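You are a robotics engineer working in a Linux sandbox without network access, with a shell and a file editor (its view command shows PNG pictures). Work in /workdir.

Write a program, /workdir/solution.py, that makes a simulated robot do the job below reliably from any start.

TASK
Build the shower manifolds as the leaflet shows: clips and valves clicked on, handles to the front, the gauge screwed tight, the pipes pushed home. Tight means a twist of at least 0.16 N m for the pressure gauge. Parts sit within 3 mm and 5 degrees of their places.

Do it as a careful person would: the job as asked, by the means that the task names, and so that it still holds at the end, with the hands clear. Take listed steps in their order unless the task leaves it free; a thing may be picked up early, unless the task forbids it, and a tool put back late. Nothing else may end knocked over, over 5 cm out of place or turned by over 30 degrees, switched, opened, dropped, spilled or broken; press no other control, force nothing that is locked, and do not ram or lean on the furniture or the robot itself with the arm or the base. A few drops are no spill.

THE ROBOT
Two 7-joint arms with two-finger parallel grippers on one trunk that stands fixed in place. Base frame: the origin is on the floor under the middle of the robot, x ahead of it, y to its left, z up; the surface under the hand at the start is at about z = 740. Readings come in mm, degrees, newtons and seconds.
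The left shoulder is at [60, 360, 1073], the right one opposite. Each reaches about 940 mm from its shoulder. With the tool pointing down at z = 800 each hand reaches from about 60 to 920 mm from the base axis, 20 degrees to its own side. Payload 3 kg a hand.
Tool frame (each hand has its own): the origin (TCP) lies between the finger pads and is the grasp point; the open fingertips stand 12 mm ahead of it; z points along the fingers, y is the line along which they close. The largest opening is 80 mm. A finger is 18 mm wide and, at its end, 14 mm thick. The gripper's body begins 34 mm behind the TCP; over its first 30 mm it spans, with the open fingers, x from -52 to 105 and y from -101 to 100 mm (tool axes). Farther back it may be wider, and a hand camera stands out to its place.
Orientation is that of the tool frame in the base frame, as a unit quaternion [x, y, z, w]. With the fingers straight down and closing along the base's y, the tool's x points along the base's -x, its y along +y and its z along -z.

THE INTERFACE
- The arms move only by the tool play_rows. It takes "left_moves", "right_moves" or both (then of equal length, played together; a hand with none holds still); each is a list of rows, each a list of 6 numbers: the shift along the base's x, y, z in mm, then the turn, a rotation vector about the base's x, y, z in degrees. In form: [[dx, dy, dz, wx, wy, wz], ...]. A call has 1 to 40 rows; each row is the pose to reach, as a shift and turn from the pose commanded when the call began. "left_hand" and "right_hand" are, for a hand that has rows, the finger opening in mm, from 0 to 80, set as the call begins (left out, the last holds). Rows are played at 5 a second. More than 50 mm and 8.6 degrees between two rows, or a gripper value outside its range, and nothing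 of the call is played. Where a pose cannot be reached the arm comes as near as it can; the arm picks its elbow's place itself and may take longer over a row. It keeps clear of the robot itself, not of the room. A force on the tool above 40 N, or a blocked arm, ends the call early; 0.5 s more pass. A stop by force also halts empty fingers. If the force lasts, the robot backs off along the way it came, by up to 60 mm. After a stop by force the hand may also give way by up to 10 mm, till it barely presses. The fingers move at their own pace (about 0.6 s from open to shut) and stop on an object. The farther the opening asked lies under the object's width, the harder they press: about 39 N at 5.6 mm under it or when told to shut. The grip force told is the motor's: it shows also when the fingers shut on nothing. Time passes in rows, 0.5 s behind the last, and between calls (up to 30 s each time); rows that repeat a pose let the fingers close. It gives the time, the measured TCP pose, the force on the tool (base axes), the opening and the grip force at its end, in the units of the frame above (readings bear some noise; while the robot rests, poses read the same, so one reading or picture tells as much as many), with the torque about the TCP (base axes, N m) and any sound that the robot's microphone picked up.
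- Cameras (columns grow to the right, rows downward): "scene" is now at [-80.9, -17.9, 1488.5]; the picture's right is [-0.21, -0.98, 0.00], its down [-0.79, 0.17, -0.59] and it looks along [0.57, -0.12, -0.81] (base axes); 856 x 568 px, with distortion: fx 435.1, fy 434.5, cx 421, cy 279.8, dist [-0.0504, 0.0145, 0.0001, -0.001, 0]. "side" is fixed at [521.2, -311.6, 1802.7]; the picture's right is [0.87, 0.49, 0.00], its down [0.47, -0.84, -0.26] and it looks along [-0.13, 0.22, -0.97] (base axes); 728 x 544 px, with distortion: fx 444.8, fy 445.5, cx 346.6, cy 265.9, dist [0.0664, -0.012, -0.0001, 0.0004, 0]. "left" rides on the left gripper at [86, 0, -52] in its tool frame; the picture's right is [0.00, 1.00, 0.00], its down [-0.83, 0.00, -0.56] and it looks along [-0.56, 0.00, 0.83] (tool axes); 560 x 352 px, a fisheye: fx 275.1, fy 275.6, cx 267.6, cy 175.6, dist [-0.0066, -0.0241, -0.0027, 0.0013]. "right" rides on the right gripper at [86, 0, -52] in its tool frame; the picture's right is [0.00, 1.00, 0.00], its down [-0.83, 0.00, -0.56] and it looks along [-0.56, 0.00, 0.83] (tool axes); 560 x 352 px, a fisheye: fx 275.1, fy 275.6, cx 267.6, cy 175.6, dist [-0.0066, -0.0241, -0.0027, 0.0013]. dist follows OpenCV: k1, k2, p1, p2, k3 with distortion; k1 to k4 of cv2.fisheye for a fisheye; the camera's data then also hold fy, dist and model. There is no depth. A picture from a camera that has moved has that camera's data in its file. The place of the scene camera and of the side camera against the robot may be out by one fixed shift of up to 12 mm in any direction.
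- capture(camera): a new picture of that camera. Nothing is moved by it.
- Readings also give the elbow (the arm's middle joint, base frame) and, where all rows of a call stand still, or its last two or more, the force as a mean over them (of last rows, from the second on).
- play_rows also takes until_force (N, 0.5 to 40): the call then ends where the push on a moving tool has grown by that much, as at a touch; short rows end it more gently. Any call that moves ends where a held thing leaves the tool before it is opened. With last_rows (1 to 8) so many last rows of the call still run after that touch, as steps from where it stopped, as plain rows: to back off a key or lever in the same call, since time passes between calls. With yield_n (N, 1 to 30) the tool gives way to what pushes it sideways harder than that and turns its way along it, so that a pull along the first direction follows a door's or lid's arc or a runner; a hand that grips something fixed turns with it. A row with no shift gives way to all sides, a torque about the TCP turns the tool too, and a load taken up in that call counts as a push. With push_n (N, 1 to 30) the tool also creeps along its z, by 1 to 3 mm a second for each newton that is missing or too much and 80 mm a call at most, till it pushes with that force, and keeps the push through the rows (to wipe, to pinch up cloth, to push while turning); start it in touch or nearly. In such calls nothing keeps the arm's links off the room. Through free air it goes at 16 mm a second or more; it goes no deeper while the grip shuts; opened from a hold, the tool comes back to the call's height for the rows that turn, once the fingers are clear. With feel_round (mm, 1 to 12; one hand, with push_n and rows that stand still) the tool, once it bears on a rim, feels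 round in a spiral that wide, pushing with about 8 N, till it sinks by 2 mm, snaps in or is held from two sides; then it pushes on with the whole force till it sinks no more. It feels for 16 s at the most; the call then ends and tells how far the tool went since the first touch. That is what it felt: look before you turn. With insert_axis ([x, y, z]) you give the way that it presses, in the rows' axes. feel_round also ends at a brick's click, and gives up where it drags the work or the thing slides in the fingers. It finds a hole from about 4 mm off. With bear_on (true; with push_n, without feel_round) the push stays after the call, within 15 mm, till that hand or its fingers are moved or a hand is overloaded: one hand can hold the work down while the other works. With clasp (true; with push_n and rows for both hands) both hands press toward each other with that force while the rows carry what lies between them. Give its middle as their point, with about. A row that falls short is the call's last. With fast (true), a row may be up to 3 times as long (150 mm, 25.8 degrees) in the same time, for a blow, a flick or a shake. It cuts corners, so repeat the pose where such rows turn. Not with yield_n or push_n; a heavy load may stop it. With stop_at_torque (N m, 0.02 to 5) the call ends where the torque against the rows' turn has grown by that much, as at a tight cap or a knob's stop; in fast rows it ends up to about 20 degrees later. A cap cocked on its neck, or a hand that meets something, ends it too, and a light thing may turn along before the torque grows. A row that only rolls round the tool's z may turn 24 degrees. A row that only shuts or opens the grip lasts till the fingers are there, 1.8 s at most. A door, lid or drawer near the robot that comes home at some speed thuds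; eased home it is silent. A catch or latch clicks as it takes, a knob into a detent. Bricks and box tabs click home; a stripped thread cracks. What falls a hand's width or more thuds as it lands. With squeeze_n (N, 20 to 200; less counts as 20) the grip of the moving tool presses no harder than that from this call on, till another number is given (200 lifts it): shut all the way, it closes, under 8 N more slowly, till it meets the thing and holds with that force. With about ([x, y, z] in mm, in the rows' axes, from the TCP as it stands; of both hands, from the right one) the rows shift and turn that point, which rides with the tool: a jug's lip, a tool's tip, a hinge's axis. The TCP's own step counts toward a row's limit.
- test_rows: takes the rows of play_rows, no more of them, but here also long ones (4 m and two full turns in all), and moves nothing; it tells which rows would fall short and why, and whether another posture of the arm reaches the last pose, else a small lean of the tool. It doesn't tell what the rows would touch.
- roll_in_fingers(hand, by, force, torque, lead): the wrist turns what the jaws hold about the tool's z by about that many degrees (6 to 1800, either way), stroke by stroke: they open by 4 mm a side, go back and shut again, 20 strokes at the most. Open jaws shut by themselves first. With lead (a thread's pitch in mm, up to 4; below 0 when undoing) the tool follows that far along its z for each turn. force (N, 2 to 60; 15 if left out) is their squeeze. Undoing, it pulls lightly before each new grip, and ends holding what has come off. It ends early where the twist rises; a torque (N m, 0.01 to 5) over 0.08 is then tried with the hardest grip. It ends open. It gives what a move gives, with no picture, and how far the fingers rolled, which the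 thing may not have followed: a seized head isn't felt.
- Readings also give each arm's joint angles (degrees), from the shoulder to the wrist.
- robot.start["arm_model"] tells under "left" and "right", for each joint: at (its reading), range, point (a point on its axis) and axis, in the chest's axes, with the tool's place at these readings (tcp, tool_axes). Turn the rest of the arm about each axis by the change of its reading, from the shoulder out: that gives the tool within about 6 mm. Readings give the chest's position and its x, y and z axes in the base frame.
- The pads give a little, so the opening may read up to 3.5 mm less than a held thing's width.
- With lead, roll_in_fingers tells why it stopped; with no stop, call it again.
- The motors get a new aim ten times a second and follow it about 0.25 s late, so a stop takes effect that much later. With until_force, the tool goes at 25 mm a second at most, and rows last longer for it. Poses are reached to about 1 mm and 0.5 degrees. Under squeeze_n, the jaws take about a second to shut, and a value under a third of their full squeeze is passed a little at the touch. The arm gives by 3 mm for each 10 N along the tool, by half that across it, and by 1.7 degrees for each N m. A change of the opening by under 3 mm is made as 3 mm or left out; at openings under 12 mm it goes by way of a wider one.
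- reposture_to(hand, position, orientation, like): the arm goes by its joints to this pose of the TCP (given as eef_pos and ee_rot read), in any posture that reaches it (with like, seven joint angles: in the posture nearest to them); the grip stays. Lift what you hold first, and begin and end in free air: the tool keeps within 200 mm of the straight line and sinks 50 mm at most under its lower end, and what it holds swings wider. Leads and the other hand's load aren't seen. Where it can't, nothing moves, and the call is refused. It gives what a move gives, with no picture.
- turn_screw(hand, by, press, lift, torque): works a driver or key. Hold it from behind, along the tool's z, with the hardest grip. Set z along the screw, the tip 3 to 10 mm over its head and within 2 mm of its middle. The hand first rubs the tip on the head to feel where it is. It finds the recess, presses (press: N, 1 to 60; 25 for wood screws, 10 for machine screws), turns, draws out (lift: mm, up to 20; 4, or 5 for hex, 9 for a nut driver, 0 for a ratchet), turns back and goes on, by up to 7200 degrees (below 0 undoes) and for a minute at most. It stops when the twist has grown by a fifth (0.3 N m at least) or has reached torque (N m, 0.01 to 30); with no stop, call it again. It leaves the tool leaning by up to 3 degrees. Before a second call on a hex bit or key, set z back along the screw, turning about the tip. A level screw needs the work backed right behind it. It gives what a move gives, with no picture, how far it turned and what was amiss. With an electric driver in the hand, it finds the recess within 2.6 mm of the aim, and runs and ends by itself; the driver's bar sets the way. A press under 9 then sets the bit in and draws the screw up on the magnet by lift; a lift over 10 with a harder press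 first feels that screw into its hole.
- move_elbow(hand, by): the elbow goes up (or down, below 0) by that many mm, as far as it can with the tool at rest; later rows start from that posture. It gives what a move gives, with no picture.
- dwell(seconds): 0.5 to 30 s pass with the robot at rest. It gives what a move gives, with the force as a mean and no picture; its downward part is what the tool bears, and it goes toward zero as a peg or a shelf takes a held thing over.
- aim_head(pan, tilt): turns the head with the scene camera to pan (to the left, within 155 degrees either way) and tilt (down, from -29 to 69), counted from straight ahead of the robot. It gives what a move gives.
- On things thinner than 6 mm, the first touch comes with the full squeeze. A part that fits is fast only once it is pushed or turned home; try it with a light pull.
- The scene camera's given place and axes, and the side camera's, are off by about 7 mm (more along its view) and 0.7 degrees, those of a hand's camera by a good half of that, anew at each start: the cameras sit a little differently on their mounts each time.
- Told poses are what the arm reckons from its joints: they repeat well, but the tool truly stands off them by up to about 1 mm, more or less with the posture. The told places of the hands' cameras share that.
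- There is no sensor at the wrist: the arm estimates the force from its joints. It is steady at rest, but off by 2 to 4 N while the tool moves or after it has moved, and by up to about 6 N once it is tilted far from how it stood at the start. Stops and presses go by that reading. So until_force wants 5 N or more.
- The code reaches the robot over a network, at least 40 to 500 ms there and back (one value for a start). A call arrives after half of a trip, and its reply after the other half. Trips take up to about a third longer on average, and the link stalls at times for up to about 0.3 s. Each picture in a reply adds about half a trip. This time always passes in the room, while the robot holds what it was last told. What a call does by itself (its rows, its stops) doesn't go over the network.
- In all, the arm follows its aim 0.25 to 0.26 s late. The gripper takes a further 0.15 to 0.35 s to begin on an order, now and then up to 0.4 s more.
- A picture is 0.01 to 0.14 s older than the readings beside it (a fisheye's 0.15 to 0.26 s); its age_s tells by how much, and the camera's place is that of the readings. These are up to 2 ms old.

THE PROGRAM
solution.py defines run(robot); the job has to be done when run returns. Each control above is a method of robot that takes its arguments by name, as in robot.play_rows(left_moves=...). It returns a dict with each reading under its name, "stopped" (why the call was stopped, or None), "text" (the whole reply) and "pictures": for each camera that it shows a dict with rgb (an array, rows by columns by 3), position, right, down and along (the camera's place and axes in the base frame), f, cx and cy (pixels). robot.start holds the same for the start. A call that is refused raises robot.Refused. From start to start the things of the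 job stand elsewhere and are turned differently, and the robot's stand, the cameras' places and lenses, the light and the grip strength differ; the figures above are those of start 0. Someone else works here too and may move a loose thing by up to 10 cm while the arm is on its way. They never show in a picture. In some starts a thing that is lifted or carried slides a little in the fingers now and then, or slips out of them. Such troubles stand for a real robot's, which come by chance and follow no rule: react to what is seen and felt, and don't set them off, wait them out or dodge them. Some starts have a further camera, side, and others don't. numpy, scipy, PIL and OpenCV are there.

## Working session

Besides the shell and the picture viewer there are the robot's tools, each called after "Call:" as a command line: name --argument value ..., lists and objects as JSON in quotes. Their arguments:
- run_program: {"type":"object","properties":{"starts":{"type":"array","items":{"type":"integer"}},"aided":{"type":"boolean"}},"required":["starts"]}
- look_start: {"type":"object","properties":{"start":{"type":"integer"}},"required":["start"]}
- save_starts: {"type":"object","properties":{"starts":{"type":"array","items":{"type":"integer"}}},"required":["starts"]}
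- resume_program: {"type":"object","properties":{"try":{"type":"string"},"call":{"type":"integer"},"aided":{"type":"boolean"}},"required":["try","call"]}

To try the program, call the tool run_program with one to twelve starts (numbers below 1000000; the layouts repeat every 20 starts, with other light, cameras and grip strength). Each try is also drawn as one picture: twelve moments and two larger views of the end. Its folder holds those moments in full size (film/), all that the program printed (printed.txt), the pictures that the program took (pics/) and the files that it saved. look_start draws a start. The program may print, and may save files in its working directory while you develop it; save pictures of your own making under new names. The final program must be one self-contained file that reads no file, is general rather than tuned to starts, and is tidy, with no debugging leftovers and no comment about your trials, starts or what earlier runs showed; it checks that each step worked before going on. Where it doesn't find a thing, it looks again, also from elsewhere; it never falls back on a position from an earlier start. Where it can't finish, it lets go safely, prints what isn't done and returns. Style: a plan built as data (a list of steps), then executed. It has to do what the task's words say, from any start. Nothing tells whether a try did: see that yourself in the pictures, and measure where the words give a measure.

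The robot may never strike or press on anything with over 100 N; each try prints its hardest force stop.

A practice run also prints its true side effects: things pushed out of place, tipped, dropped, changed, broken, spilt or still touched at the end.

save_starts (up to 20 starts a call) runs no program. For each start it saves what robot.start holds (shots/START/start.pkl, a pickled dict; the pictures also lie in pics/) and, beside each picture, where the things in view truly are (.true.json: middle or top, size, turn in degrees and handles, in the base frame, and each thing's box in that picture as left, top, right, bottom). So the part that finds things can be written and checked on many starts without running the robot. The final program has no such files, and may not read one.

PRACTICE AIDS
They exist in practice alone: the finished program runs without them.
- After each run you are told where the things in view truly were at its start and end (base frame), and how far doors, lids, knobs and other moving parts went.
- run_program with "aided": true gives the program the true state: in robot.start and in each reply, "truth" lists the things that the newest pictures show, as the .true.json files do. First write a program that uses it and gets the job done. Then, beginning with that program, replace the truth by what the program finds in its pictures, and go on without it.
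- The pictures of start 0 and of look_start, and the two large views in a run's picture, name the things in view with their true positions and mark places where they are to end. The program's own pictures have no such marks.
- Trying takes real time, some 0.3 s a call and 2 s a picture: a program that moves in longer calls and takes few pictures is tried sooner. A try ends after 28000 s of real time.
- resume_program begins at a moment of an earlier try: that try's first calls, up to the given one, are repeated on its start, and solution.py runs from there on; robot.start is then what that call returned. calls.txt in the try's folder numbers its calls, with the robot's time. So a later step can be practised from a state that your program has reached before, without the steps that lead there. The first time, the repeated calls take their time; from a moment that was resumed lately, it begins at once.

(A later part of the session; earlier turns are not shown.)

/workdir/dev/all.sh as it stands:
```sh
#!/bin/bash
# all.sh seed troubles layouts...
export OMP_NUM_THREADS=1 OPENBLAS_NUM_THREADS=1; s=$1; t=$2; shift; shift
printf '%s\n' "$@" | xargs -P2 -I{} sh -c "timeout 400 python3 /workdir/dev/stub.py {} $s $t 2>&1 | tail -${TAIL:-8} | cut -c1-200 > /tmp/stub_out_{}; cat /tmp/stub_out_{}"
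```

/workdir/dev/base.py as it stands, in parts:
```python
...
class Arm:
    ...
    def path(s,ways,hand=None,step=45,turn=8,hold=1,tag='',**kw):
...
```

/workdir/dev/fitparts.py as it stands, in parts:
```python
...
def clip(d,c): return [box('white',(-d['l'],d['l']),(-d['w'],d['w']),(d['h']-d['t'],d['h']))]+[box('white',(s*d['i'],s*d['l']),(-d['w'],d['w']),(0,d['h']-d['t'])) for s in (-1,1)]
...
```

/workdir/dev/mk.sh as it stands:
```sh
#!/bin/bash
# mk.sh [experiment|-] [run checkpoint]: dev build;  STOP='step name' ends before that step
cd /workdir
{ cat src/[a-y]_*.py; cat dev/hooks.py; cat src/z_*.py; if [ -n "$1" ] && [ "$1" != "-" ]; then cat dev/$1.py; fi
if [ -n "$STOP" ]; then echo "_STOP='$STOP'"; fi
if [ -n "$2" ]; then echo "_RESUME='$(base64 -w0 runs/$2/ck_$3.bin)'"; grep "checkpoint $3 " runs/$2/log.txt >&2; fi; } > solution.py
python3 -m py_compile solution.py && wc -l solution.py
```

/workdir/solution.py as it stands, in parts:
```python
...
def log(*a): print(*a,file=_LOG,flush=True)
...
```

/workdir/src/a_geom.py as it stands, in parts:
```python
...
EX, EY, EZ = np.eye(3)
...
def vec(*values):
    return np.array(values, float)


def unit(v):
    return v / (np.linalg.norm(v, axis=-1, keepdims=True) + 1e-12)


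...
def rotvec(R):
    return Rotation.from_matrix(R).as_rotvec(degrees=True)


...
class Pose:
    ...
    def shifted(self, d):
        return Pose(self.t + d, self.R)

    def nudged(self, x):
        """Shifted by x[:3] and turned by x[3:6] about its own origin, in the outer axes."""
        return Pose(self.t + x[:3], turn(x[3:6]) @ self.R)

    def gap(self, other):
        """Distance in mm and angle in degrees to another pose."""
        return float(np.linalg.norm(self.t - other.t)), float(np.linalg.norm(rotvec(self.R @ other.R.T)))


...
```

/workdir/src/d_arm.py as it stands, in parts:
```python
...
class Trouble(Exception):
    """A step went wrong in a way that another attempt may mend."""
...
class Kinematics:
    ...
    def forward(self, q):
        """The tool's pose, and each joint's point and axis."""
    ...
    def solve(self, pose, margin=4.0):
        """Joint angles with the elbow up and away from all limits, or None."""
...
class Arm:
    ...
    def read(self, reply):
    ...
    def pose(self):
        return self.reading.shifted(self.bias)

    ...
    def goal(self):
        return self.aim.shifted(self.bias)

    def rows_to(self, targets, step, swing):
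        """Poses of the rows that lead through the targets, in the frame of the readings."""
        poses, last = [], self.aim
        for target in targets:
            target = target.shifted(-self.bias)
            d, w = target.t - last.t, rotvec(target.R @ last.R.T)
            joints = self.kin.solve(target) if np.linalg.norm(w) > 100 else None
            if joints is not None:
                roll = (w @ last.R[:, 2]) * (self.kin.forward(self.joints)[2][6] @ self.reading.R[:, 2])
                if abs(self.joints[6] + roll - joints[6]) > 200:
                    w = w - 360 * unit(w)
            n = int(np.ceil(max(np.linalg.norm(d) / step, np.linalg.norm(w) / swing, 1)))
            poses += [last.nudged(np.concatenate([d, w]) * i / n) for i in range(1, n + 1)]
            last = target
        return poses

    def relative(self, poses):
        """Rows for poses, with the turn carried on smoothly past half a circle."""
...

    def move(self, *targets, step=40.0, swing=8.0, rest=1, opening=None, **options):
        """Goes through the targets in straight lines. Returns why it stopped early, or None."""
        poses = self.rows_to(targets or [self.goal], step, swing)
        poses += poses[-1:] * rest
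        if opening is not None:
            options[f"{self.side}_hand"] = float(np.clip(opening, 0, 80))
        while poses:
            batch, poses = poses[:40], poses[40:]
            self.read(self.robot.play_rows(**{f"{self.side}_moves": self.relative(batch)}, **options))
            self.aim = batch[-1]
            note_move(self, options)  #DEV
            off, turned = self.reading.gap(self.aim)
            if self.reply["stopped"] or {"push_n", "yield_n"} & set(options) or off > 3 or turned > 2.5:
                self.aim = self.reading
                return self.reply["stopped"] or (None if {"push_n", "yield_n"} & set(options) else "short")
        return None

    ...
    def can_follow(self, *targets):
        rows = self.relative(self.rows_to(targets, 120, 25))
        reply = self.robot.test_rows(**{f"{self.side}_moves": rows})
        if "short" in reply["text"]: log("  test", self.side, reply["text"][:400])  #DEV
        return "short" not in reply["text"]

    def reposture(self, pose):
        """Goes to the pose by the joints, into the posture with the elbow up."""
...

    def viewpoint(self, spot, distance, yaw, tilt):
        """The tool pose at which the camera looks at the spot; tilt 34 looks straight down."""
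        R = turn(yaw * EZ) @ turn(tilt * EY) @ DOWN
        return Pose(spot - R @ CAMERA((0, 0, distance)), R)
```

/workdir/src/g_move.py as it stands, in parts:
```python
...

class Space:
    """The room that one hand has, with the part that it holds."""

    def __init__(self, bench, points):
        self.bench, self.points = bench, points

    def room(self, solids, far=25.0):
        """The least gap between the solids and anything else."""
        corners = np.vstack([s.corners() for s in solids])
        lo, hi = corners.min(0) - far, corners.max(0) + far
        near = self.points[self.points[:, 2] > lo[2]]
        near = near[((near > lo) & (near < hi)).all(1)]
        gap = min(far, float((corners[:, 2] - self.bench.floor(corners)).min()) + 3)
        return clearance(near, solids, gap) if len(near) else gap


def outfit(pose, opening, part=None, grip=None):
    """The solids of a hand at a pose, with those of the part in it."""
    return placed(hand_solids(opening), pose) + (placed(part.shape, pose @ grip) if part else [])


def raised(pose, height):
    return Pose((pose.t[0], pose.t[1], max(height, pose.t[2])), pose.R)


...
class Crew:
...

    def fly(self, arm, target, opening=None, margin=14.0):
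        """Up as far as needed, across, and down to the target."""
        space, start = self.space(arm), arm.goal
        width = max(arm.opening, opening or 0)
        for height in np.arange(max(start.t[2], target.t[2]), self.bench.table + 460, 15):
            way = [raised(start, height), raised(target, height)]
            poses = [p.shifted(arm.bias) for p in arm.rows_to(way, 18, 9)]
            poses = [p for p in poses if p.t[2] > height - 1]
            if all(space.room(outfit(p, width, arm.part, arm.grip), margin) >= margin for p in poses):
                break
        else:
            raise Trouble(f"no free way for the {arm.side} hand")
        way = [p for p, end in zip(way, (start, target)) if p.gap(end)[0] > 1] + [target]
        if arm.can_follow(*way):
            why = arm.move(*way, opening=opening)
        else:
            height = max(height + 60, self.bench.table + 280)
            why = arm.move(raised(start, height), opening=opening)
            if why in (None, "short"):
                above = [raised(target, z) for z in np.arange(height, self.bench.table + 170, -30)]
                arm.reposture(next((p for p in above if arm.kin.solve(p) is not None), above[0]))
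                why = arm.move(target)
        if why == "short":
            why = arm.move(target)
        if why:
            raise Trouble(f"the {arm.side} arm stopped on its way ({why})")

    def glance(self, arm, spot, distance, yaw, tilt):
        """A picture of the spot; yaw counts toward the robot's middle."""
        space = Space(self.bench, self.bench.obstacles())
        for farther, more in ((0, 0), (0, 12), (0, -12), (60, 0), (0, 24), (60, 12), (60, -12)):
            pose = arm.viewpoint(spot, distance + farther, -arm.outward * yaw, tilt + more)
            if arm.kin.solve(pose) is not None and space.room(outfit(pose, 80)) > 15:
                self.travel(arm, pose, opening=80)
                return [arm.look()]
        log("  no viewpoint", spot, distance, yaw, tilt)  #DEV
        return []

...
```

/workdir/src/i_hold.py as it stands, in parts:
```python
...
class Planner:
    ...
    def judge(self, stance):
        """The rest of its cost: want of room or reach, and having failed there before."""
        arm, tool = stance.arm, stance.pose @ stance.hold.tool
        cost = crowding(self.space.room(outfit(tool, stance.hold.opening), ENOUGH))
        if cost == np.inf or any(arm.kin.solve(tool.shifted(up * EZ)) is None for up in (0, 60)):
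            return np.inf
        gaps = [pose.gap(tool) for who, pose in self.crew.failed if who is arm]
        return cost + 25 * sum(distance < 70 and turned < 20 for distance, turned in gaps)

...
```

```bash
cd /workdir; sed -n '/## blue valve 3/,$p' /tmp/stub/3_0/log.txt | sed -E 's/ T \[[^]]*\]//; s/ F \[[^]]*\]//; s/ err \[[^]]*\]//; s/ +/ /g; s/\[ /[/g; s/ \]/]/g' | cut -c1-200 | head -30; grep -h "way " /tmp/stub/{2,4,7,15,18}_0/log.txt | grep -E "ASIDE| 1[0-9][0-9] " | cut -c1-160
```

```text
## blue valve 3
 way mount blue valve 207 right left [287.9 -468.7 764.7] [404.6 -213.3 788.] [470. 69.8 845.2]
 test right falls short
 [482.1] R at [404.1 -158.3 1020.2] ypr [6.3 23.5 -29.5] op 38.4 g 0 q [22 -14 0 140 20 70 42] {'right_hand': 38.4} 
!! TROUBLE blue valve 3 the right arm does not reach
== checkpoint 14 call 232 picture 0 real 26 cpu 26
## blue valve 3
 way mount blue valve 232 right left [287.9 -468.7 764.7] [404.6 -213.3 788.] [470. 69.8 845.2]
 test right falls short
 [483.8] R at [404.1 -158.4 1080.] ypr [6.3 23.5 -29.5] op 38.4 g 0 q [21 -17 0 135 19 79 45] {'right_hand': 38.4} 
 [487.8] R at [311.3 -453.2 1080.] ypr [19. -8. -143.9] op 38.4 g 0 q [-25 -68 2 172 8 62 118] {'reposture': array([-46., -72., 21., 170., 30., 69., 100.])} 
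!! SHORT
 [489.3] R at [311.3 -452.8 1040.6] ypr [19. -8. -143.9] op 38.4 g 0 q [-63 -81 39 173 51 77 85] 
!! SHORT
 [490.6] R at [311.1 -453.1 1040.4] ypr [19. -8. -143.9] op 38.4 g 0 q [-63 -81 39 173 51 77 85] 
!! TROUBLE blue valve 3 the right arm stopped on its way (short)
== checkpoint 15 call 237 picture 0 real 27 cpu 27
## blue valve 3
 way mount blue valve 257 right left [287.9 -468.7 764.7] [404.6 -213.3 788.] [470. 69.8 845.2]
 test right falls short
 [492.3] R at [311.1 -453. 1100.4] ypr [19. -8. -143.9] op 38.4 g 0 q [-26 -68 2 169 8 65 118] {'right_hand': 38.4} 
 [496.3] R at [310.9 -453.3 1100.4] ypr [19. -8. -143.9] op 38.4 g 0 q [-26 -68 2 169 8 65 118] {'reposture': array([-29., -68., 5., 169., 11., 66., 115.])} 
!! SHORT
 [497.8] R at [311.1 -453.1 1063.] ypr [19. -8. -143.9] op 38.4 g 0 q [-39 -70 16 173 24 63 105] 
!! SHORT
 [499.1] R at [311. -452.7 1063.4] ypr [19. -8. -143.9] op 38.4 g 0 q [-39 -70 16 173 24 63 105] 
!! TROUBLE blue valve 3 the right arm stopped on its way (short)
== checkpoint 16 call 242 picture 0 real 27 cpu 27
## blue valve 3
 way mount blue valve 282 right left [287.9 -468.7 764.7] [404.6 -213.3 788.] [470. 69.8 845.2]
  way mount clip 118 left right [705.1 206.6 759.8] [628.8  75.  760.9] [470.   12.7 857.3]
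  way ASIDE clip 42 left left [460.1 217.  759.8] [439.2 204.3 759.8] None
  way mount clip 151 left right [448.2 219.9 759.8] [ 628.8 -109.   760.9] [470.   11.3 856.1]
  way ASIDE clip 58 left left [371.5 275.7 759.7] [390.  272.  759.7] None
  way mount clip 197 right left [374.5 281.  759.7] [556.8 -63.9 760.8] [470.  -11.3 856. ]
  way ASIDE blue pipe 22 right right [ 522.  -321.   797.1] [ 588.3 -403.   752.1] None
  way mount red valve 184 right left [ 428.8 -250.   764.5] [556.8  28.2 788. ] [470.  -22.6 847.4]
  way mount clip 122 left right [348.9 129.2 759.7] [498.9 -16.2 760.8] [470.  -77.3 857.3]
  way mount clip 139 left right [486.1 140.7 759.7] [ 388.9 -200.2  760.8] [470.  -77.3 857.3]
  way mount clip 142 left right [429.  116.5 759.7] [ 498.9 -200.2  760.8] [470.   11.3 856. ]
  way mount red valve 148 right left [ 385.5 -493.9  764.6] [ 498.9 -108.1  788. ] [470.  -22.6 907.4]
  way ASIDE blue valve 91 right right [ 321.2 -405.2  764.7] [ 311.5 -432.5  764.7] None
  way ASIDE blue valve 98 right right [ 321.2 -405.2  764.7] [ 311.5 -432.5  764.7] None
  way mount blue valve 173 right left [ 339.2 -416.5  764.7] [ 388.9 -163.3  788. ] [470.  -20.1 905.2]
  way mount clip 120 left right [430.9 166.9 759.8] [612.8  31.7 760.9] [470.   12.7 857.3]
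  way ASIDE clip 45 left left [636.1 167.8 759.8] [555.2 220.  759.8] None
  way mount clip 122 left right [564.2 235.6 759.8] [ 612.9 -152.3  760.8] [470.   12.7 857.3]
  way ASIDE blue valve 36 right right [ 426.  -421.6  764.7] [ 473.1 -444.7  764.8] None
  way mount blue valve 129 right left [ 457.1 -417.   764.8] [ 502.9 -115.4  788. ] [ 470.  -106.   902.3]
  way ASIDE clip 14 left left [556. 179. 770.] [512.  184.8 751.8] None
  way ASIDE blue valve 79 right right [ 302.3 -325.9  784. ] [ 456.1 -220.2  745.9] None
  way mount red valve 169 right left [ 360.  -346.7  764.5] [511.1 -78.2 788. ] [ 470.  -110.1  875.2]
```

```bash
cd /workdir; cat > dev/ed.py <<'EOF'
def sub(f,a,b,n=1):
    f='/workdir/src/'+f; s=open(f).read(); assert a in s,(f,a); open(f,'w').write(s.replace(a,b) if n==0 else s.replace(a,b,n))
def cut(f,a,b,new):
    f='/workdir/src/'+f; s=open(f).read(); i=s.index(a); j=s.index(b,i) if b else len(s); open(f,'w').write(s[:i]+new+s[j:])
EOF
python3 - <<'EOF'
exec(open('/workdir/dev/ed.py').read())
cut('d_arm.py','    def rows_to(','    def move(','''    def path(self, poses, step, swing):
        """Poses at small steps on straight lines through the poses; a roll goes the way that the wrist allows."""
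        steps = []
        for last, target in zip(poses, poses[1:]):
            d, w = target.t - last.t, rotvec(target.R @ last.R.T)
            joints = self.kin.solve(target) if np.linalg.norm(w) > 100 else None
            if joints is not None:
                roll = (w @ last.R[:, 2]) * (self.kin.forward(self.joints)[2][6] @ self.reading.R[:, 2])
                if abs(self.joints[6] + roll - joints[6]) > 200:
                    w = w - 360 * unit(w)
            n = int(np.ceil(max(np.linalg.norm(d) / step, np.linalg.norm(w) / swing, 1)))
            steps += [last.nudged(np.concatenate([d, w]) * i / n) for i in range(1, n + 1)]
        return steps

    def rows(self, poses):
        """Rows for poses, with the turn carried on smoothly past half a circle."""
        rows, before = [], np.zeros(3)
        for p in poses:
            w = rotvec(p.R @ self.goal.R.T)
            before = min((w, w - 360 * unit(w)), key=lambda c: np.linalg.norm(c - before))
            rows.append([round(float(c), 3) for c in (*(p.t - self.goal.t), *before)])
        return rows

''')
sub('d_arm.py','poses = self.rows_to(targets or [self.goal], step, swing)','poses = self.path([self.goal, *(targets or [self.goal])], step, swing)')
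sub('d_arm.py','self.relative(batch)','self.rows(batch)')
sub('d_arm.py','self.aim = batch[-1]\n','self.aim = batch[-1].shifted(-self.bias)\n')
sub('d_arm.py','''        rows = self.relative(self.rows_to(targets, 120, 25))
''','''        rows = self.rows(self.path([self.goal, *targets], 120, 25))
        if len(rows) > 40:
            return False
''')
sub('d_arm.py','''    def viewpoint(self''','''    def at_ease(self, pose):
        """The pose, moved toward or away from the shoulder to where the wrist can turn freely."""
        out = (pose.t - self.kin.shoulder) * vec(1, 1, 0)
        return pose.shifted(unit(out) * np.clip(np.linalg.norm(out), 430, 620) - out)

    def viewpoint(self''')
cut('g_move.py','    def fly(','    def glance(','''    def fly(self, arm, target, opening=None):
        """Up as far as needed, across and down to the target; if need be by a detour, on which the posture may change."""
        space, start, width = self.space(arm), arm.goal, max(arm.opening, opening or 0)

        def leg(a, b):
            for height in np.arange(max(a.t[2], b.t[2]), self.bench.table + 460, 15):
                ends = [raised(a, height), raised(b, height)]
                if all(space.room(outfit(p, width, arm.part, arm.grip), MARGIN) >= MARGIN for p in arm.path(ends, 18, 9)):
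                    return ends
            raise Trouble(f"no free way for the {arm.side} hand")

        def pruned(*poses):
            return [p for before, p in zip((arm.goal, *poses), poses) if max(p.gap(before)) > 0.5] or poses[-1:]

        route = pruned(*leg(start, target), target)
        if not arm.can_follow(*route):
            first, second = arm.at_ease(start), arm.at_ease(target)
            out, across, back = leg(start, first), leg(first, second), leg(second, target)
            route = pruned(*out, *across, *back, target)
            if not arm.can_follow(*route):
                height = max(across[0].t[2] + 60, self.bench.table + 280)
                arm.move(*pruned(*out, raised(first, height)))
                if arm.pose.t[2] < height - 40:
                    raise Trouble(f"the {arm.side} arm does not come up")
                arm.reposture(raised(second, height))
                route = pruned(*back, target)
        why = arm.move(*route, opening=opening)
        if why == "short" and arm.pose.gap(target)[0] < 25:
            why = arm.move(target)
        if why:
            raise Trouble(f"the {arm.side} arm stopped on its way ({why})")

''')
sub('g_move.py','class Space:','MARGIN = 14.0\n\n\nclass Space:')
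sub('i_hold.py','''        if cost == np.inf or any(arm.kin.solve(tool.shifted(up * EZ)) is None for up in (0, 60)):
            return np.inf
''','''        for up in (0, 60, 110):
            joints = arm.kin.solve(tool.shifted(up * EZ)) if cost < np.inf else None
            if joints is None:
                return np.inf
            cost += max(joints[3] - 163, 0) + max(30 - joints[3], 0) / 2
''')
EOF
dev/all.sh 0 0 3 7 8 10 6 2; dev/mk.sh -
```

```text
layout 3 seed 0: bad [] sim 667 calls 281 real 38 aside 1 meet 2 felt 0 repost 0
layout 7 seed 0: bad [] sim 757 calls 311 real 45 aside 1 meet 5 felt 0 repost 0
layout 8 seed 0: bad [] sim 666 calls 274 real 37 aside 0 meet 2 felt 0 repost 0
layout 10 seed 0: bad [] sim 605 calls 253 real 33 aside 0 meet 0 felt 0 repost 0
layout 6 seed 0: bad [] sim 682 calls 283 real 36 aside 1 meet 2 felt 0 repost 0
layout 2 seed 0: bad [] sim 666 calls 281 real 36 aside 1 meet 2 felt 0 repost 0
1990 solution.py
```

Call:
run_program --starts '[35,24]'

```text
start 35: the program ran to its end; ended at 175 s after 112 calls; force stops 0; side effects: mf clip0 is still touched; picture: runs/014_start35/film.png
truly, at the start (base frame, mm): hot manifold middle [531.0, 328.0, 785.0], turned -2.0 degrees; red pipe tail middle [649.0, -305.0, 797.0], turned -88.0 degrees; red pipe tail middle [652.0, -380.0, 797.0], turned -88.0 degrees; cold manifold middle [528.0, 247.0, 785.0], turned -2.0 degrees; blue pipe tail middle [574.0, -308.0, 797.0], turned -88.0 degrees; blue pipe tail middle [577.0, -383.0, 797.0], turned -88.0 degrees; blue pipe tail middle [579.0, -458.0, 797.0], turned -88.0 degrees; red push-fit valve middle [491.0, -311.0, 784.0], turned -88.0 degrees; red push-fit valve middle [494.0, -386.0, 784.0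], turned -88.0 degrees; blue push-fit valve middle [411.0, -314.0, 784.0], turned -88.0 degrees; blue push-fit valve middle [424.0, -415.0, 764.0], turned 107.0 degrees; blue push-fit valve middle [417.0, -464.0, 784.0], turned -88.0 degrees; saddle clip middle [428.0, 166.0, 760.0], turned 18.0 degrees; saddle clip middle [490.0, 172.0, 767.0], turned -92.0 degrees; saddle clip middle [570.0, 168.0, 767.0], turned -92.0 degrees; saddle clip middle [635.0, 165.0, 760.0], turned 69.0 degrees
truly, at the end (base frame, mm): hot manifold middle [605.0, -39.0, 784.0], turned -90.0 degrees; red pipe tail middle [649.0, -305.0, 797.0], turned -88.0 degrees; red pipe tail middle [652.0, -380.0, 797.0], turned -88.0 degrees; cold manifold middle [495.0, -39.0, 784.0], turned -90.0 degrees; blue pipe tail middle [574.0, -308.0, 797.0], turned -88.0 degrees; blue pipe tail middle [577.0, -383.0, 797.0], turned -88.0 degrees; blue pipe tail middle [579.0, -458.0, 797.0], turned -88.0 degrees; red push-fit valve middle [491.0, -311.0, 784.0], turned -88.0 degrees; red push-fit valve middle [494.0, -386.0, 784.0], turned -88.0 degrees; blue push-fit valve middle [411.0, -314.0, 784.0], turned -88.0 degrees; blue push-fit valve middle [424.0, -415.0, 764.0], turned 107.0 degrees; blue push-fit valve middle [417.0, -464.0, 784.0], turned -88.0 degrees; saddle clip middle [468.0, -3.0, 887.0], turned 90.0 degrees; saddle clip middle [490.0, 172.0, 767.0], turned -92.0 degrees; saddle clip middle [570.0, 168.0, 767.0], turned -92.0 degrees; saddle clip middle [635.0, 165.0, 760.0], turned 26.0 degrees
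cold left clip: the clip is not where it was
cold left clip: the right hand does not see the clip in the other
cold left clip: there is no place to put the clip down
cold left clip: there is no place to put the clip down
cold left clip: there is no place to put the clip down
not done: cold left clip, hot left clip, cold right clip, hot right clip, gauge, red valve 1, red valve 2, blue valve 1, blue valve 2, blue valve 3, red pipe 1, red pipe 2, blue pipe 1, blue pipe 2, blue pipe 3, final check, clearing the hands
the hands are not clear: there is no place to put the clip down

start 24: the program ran to its end; ended at 227 s after 167 calls; force stops 0; side effects: mf clip1 is still touched; picture: runs/014_start24/film.png
truly, at the start (base frame, mm): hot manifold middle [476.0, 429.0, 785.0], turned -1.0 degrees; red pipe tail middle [604.0, -254.0, 797.0], turned -96.0 degrees; red pipe tail middle [597.0, -328.0, 797.0], turned -96.0 degrees; cold manifold middle [474.0, 348.0, 785.0], turned -1.0 degrees; blue pipe tail middle [530.0, -246.0, 797.0], turned -96.0 degrees; blue pipe tail middle [522.0, -321.0, 797.0], turned -96.0 degrees; blue pipe tail middle [515.0, -396.0, 797.0], turned -96.0 degrees; red push-fit valve middle [424.0, -255.0, 763.0], turned -134.0 degrees; red push-fit valve middle [440.0, -313.0, 784.0], turned -96.0 degrees; blue push-fit valve middle [368.0, -230.0, 784.0], turned -96.0 degrees; blue push-fit valve middle [360.0, -305.0, 784.0], turned -96.0 degrees; blue push-fit valve middle [353.0, -379.0, 784.0], turned -96.0 degrees; saddle clip middle [374.0, 274.0, 760.0], turned 146.0 degrees; saddle clip middle [439.0, 272.0, 767.0], turned -91.0 degrees; saddle clip middle [519.0, 270.0, 767.0], turned -91.0 degrees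; saddle clip middle [599.0, 269.0, 767.0], turned -91.0 degrees
truly, at the end (base frame, mm): hot manifold middle [555.0, 60.0, 784.0], turned -90.0 degrees; red pipe tail middle [604.0, -254.0, 797.0], turned -96.0 degrees; red pipe tail middle [597.0, -328.0, 797.0], turned -96.0 degrees; cold manifold middle [445.0, 60.0, 784.0], turned -90.0 degrees; blue pipe tail middle [530.0, -246.0, 797.0], turned -96.0 degrees; blue pipe tail middle [522.0, -321.0, 797.0], turned -96.0 degrees; blue pipe tail middle [515.0, -396.0, 797.0], turned -96.0 degrees; red push-fit valve middle [424.0, -255.0, 763.0], turned -134.0 degrees; red push-fit valve middle [440.0, -313.0, 784.0], turned -96.0 degrees; blue push-fit valve middle [368.0, -230.0, 784.0], turned -96.0 degrees; blue push-fit valve middle [360.0, -305.0, 784.0], turned -96.0 degrees; blue push-fit valve middle [353.0, -379.0, 784.0], turned -96.0 degrees; saddle clip middle [374.0, 274.0, 760.0], turned 173.0 degrees; saddle clip middle [445.0, 148.0, 842.0], turned 90.0 degrees; saddle clip middle [445.0, 163.0, 774.0], turned 92.0 degrees; saddle clip middle [610.0, 324.0, 767.0], turned -109.0 degrees
cold left clip: the clip is not where it was
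cold left clip: the clip is not where it was
cold left clip: the clip is not where it was
cold left clip: the cold left clip does not sit in its place
cold left clip: the clip has slid too far in the fingers
not done: cold left clip, hot left clip, cold right clip, hot right clip, gauge, red valve 1, red valve 2, blue valve 1, blue valve 2, blue valve 3, red pipe 1, red pipe 2, blue pipe 1, blue pipe 2, blue pipe 3, final check, clearing the hands
the hands are not clear: there is no place to put the clip down
```

```bash
cd /workdir; ls runs | tail -2; for r in $(ls runs | tail -2); do cat runs/$r/printed.txt; grep -E "checkpoint" runs/$r/log.txt | tail -1; done
```

```text
014_start24
014_start35
cold left clip: the clip is not where it was
cold left clip: the clip is not where it was
cold left clip: the clip is not where it was
cold left clip: the cold left clip does not sit in its place
cold left clip: the clip has slid too far in the fingers
not done: cold left clip, hot left clip, cold right clip, hot right clip, gauge, red valve 1, red valve 2, blue valve 1, blue valve 2, blue valve 3, red pipe 1, red pipe 2, blue pipe 1, blue pipe 2, blue pipe 3, final check, clearing the hands
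the hands are not clear: there is no place to put the clip down
== checkpoint 8 call 155 picture 46 real 364 cpu 19
cold left clip: the clip is not where it was
cold left clip: the right hand does not see the clip in the other
cold left clip: there is no place to put the clip down
cold left clip: there is no place to put the clip down
cold left clip: there is no place to put the clip down
not done: cold left clip, hot left clip, cold right clip, hot right clip, gauge, red valve 1, red valve 2, blue valve 1, blue valve 2, blue valve 3, red pipe 1, red pipe 2, blue pipe 1, blue pipe 2, blue pipe 3, final check, clearing the hands
the hands are not clear: there is no place to put the clip down
== checkpoint 5 call 99 picture 29 real 253 cpu 14
```

```bash
cd /workdir; cat > dev/lg.sh <<'EOF'
#!/bin/bash
# lg.sh run [from] [to]: summary log (no moves);  M=1 with moves
sed -n "/${2:-.}/,/${3:-NEVERMATCH}/p" /workdir/runs/$1/log.txt | { if [ -z "$M" ]; then grep -vE '^  \[[0-9.]+\] [LR] at' | sed -E 's/^  \[[0-9.]+\] ([LR]) picture (p[0-9]+).*/\1\2/' ; else sed -E 's/ T \[[^]]*\]//; s/ off .*bias.*//'; fi; } | sed -E 's/ +/ /g; s/\[ /[/g; s/ \]/]/g; s/-0\.([] ])/0\1/g; s/([0-9])\.([] ])/\1\2/g' | cut -c1-${W:-150} | awk '/^[LR]p[0-9]+$/{printf "%s ",$0;next}{print}'
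EOF
dev/lg.sh 014_start35 | grep -v "found.*pipe\|found.*valve"; echo; dev/lg.sh 014_start24 "## cold left" ;  grep "found clip" runs/014_start24/log.txt | head -4; stat -c '%w %y %n' runs/014*/log.txt runs/014*/solution.py runs/014*/ck_1.bin
```

```text
== checkpoint 1 call 0 picture 0 real 0 cpu 0
## survey
Rp001 Rp002 Rp003 Rp004 Rp005  calibrate right 0.96 [551.2 -59.8 746.2] [0 0.1 0.1] [2.4 0.7 -4.2] [0.6 0.6 -0.3] [0 0 0 0 0 0 0 0 0 0 0 0 0 0 0]
 calibrate right 0.98 [551.2 -59.8 746.2] [0.1 0.1 0.1] [2.4 0.7 -4.2] [0.6 0.6 -0.3] [0.1 0.2 0.1 0 0 0 0 -0.1 0 0 -0.1 -0.1 -0.1 0 0]
Rp006 Rp007 Rp008  tray right [532.8 -385.8 752.2] 2.0 0.63
Lp009 Lp010 Lp011 Lp012 Lp013  calibrate left 0.97 [548.1 -60.5 747] [0.1 0.1 0.1] [0.1 1.7 3.4] [-0.3 0.3 -0.3] [0 0 0 0 0 0 0 0 0 0 0 0 0 0 0]
 calibrate left 0.98 [548.1 -60.6 747] [0.1 0.1 0.1] [0.2 1.7 3.4] [-0.3 0.3 -0.3] [-0.1 -0.1 0 -0.1 0.1 0 0 0 0 0.3 0 -0.1 -0.1 0.1 0.1]
Lp014 Lp015 Lp016  tray left [535.6 250.2 752.2] -2.0 0.75
 found gauge [522 -471 782.4] [0 0 1] 0.93
 found red manifold [552.9 327.1 773.9] [0 0 1] 0.81
 found blue manifold [549.7 246.2 773.6] [0 0 1] 0.81
 found clip [638.5 166.1 759.4] [0 1 0] 0.66
 found clip [432 164.6 760.1] [0 1 0] 0.63
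 found clip [571.1 168.2 769.4] [0 0 1] 0.55
 found clip [491.6 171.5 769.4] [0 0 1] 0.47
== checkpoint 2 call 61 picture 19 real 137 cpu 11
## hot manifold
 way mount red manifold 6 left left [552.9 327.1 773.9] [606.2 -59.7 760.2] None
Lp020  pick red manifold 0.84 [0.4 0.3 -0.3] [0 0 -0.1] hold [-14 0 19] [0 180 0] 0
Lp021  grip 0.5 [0.4 0 -0.1] [0 -0.1 0]
 loose 0.52 [0 0 -0.2] [0 -1 0.1]
 base 0.95 219 [0.4 -0.2 0.1 0]
 touch 0.4
Lp022  base 0.94 332 [0.2 -0.6 0 0]
 sits hot manifold 0.73 [1.3 0.4 -0.8] [0 -0.3 0.2]
== checkpoint 3 call 74 picture 22 real 180 cpu 12
## cold manifold
 way mount blue manifold 6 left left [549.7 246.2 773.6] [496.2 -59.9 760.3] None
Lp023  pick blue manifold 0.81 [0.3 -0.1 -0.2] [0.1 0 -0.1] hold [-14 0 19] [0 180 0] 0
Lp024  grip 0.54 [-0.3 -0.1 0] [0 -0.1 0]
 loose 0.61 [-0.5 0 -0.4] [0 -0.5 0]
 base 0.88 162 [0.3 0.1 0.1 0.1]
 touch 0.2
Lp025  base 0.87 295 [0.2 -0.2 0 0]
 sits cold manifold 0.82 [1.3 0.1 -0.6] [0 -0.4 -0.2]
== checkpoint 4 call 87 picture 25 real 226 cpu 13
## cold left clip
 way mount clip 47 left left [571.1 168.2 769.4] [496 32.1 761.2] None
Lp026  pick clip 0.4 [0.7 -0.5 -0.3] [0 0.1 -0.6] hold [0 0 28] [-121 121 12.7] 12
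!! TROUBLE cold left clip the clip is not where it was
Lp027 Lp028 Lp029  found clip [431.2 164.7 759.9] [0 1 0] 0.87
== checkpoint 5 call 99 picture 29 real 253 cpu 14
## cold left clip
 way mount clip 130 left right [431.2 164.7 759.9] [496 32.1 761.2] [470 12.7 857.5]
Lp030  pick clip 0.75 [0.8 0.9 -0.4] [0.2 -0.1 -0.4] hold [0 5.4 3] [69.3 69.3 -69.3] 5
Lp031  grip 0.25 [-0.2 -0.1 0.1] [0 0 0.1]
 loose 0.48 [15.7 0 -9.3] [0 34 0]
Rp032  meet 0.28 [1.8 0.6 -0.7] [0.1 -0.1 -0.8]
!! TROUBLE cold left clip the right hand does not see the clip in the other
!! TROUBLE cold left clip there is no place to put the clip down
!! TROUBLE cold left clip there is no place to put the clip down
!! TROUBLE cold left clip there is no place to put the clip down

## cold left clip
 way mount clip 6 left left [518.9 270.2 769.6] [445 133 761.1] None
Lp026  pick clip 0.52 [0.9 1.6 -0.3] [0 -0.1 -2.5] hold [0 0 28] [127.3 127.3 0] 0
!! TROUBLE cold left clip the clip is not where it was
Lp027 Lp028 Lp029  found clip [598.8 269.4 769.8] [0 0 1] 0.87
== checkpoint 5 call 99 picture 29 real 227 cpu 14
## cold left clip
 way mount clip 7 left left [599.2 269.2 769.6] [445 133 761.1] None
Lp030  pick clip 0.22 [0.5 -1.7 0] [0 0 0.1] hold [0 0 28] [127.3 127.3 0] 0
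!! TROUBLE cold left clip the clip is not where it was
Lp031 Lp032 Lp033  gone clip [598.8 269.4 769.8]
 found clip [609.6 324.6 769.8] [0 0 1] 0.93
 found clip [519.1 270.6 769.8] [0 0 1] 0.76
== checkpoint 6 call 111 picture 33 real 252 cpu 15
## cold left clip
 way mount clip 11 left left [439.1 270.9 768.2] [445 133 761.1] None
Lp034  pick clip 0.55 [0.6 0.7 0] [0 0.1 -0.2] hold [0 0 28] [127.3 127.3 0] 0
!! TROUBLE cold left clip the clip is not where it was
Lp035 Lp036 Lp037  found clip [519.6 270.2 767.6] [0 0 1] 0.96
== checkpoint 7 call 123 picture 37 real 276 cpu 16
## cold left clip
 way mount clip 13 left left [519.6 270.2 767.6] [445 133 761.1] None
Lp038  pick clip 0.75 [-0.1 1.8 0] [0 0 -0.2] hold [0 0 28] [127.3 127.3 0] 0
Lp039  grip 0.09 [0.4 0 0.5] [0 0 0]
 loose 0.35 [-17.3 -0.1 31.1] [0 -2.4 -0.1]
 base 0.9 611 [0.6 0.1 0.1 -0.1]
Lp040  grip 0.3 [-0.2 -0.1 0.1] [0 0 0]
 loose 0.3 [-5.8 0.1 0.8] [0 -10.6 0]
 base 0.89 590 [0.6 0.1 0.1 -0.1]
 touch -4.5
 pushed -17.8 0
Lp041  base 0.85 582 [0.6 0.2 0.1 -0.1]
 sits cold left clip 0.24 [-5.2 -0.3 -1.9] [0 -0.5 -0.3]
Lp042 Lp043  base 0.9 1071 [0.2 -0.1 0.2 -0.2]
 sits cold left clip 0.2 [-0.1 -0.5 -0.9] [0.1 0 2.7]
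!! TROUBLE cold left clip the cold left clip does not sit in its place
Lp044 Lp045 Lp046  gone clip [519.1 270.6 769.8]
 found clip [371.4 275.8 759.7] [0 1 0] 0.97
 found clip [439.1 272.5 769.4] [0 0 1] 0.99
== checkpoint 8 call 155 picture 46 real 364 cpu 19
## cold left clip
 way mount clip 13 left left [439.1 272.5 769.4] [445 133 761.1] None
Lp047  pick clip 0.88 [-0.1 0.1 -0.3] [-0.2 0.1 -0.2] hold [0 0 28] [127.3 127.3 0] 0
Lp048  grip 0.14 [0.2 0 0.1] [0 -0.1 0]
 loose 0.36 [-19.6 -0.1 32] [0 -3.1 -0.1]
 base 0.85 633 [0.6 0.1 0 -0.1]
Lp049  grip 0.3 [-0.1 -0.1 0.1] [0.1 0 0]
 loose 0.49 [-35.3 -0.1 -26.6] [0 -50.6 0.1]
 base 0.86 572 [0.4 -0.1 -0.2 -0.1]
!! TROUBLE cold left clip the clip has slid too far in the fingers
  found clip [599.2 269.2 769.6] [-0. -0.  1.] 0.7
  found clip [371.5 274.8 759.6] [-0.  1. -0.] 0.64
  found clip [518.9 270.2 769.6] [-0.  0.  1.] 0.54
  found clip [439.1 270.9 768.2] [ 0.  -0.1  1. ] 0.51
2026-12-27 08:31:52.754883156 +0000 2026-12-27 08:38:38.090902534 +0000 runs/014_start24/log.txt
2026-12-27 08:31:52.950883166 +0000 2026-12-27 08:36:54.070897561 +0000 runs/014_start35/log.txt
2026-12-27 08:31:51.750883108 +0000 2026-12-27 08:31:51.753275527 +0000 runs/014_start24/solution.py
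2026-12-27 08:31:52.054883123 +0000 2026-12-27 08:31:52.060214014 +0000 runs/014_start35/solution.py
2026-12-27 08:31:52.814883159 +0000 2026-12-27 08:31:52.819567596 +0000 runs/014_start24/ck_1.bin
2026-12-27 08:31:53.010883169 +0000 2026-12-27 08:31:53.015194777 +0000 runs/014_start35/ck_1.bin
```

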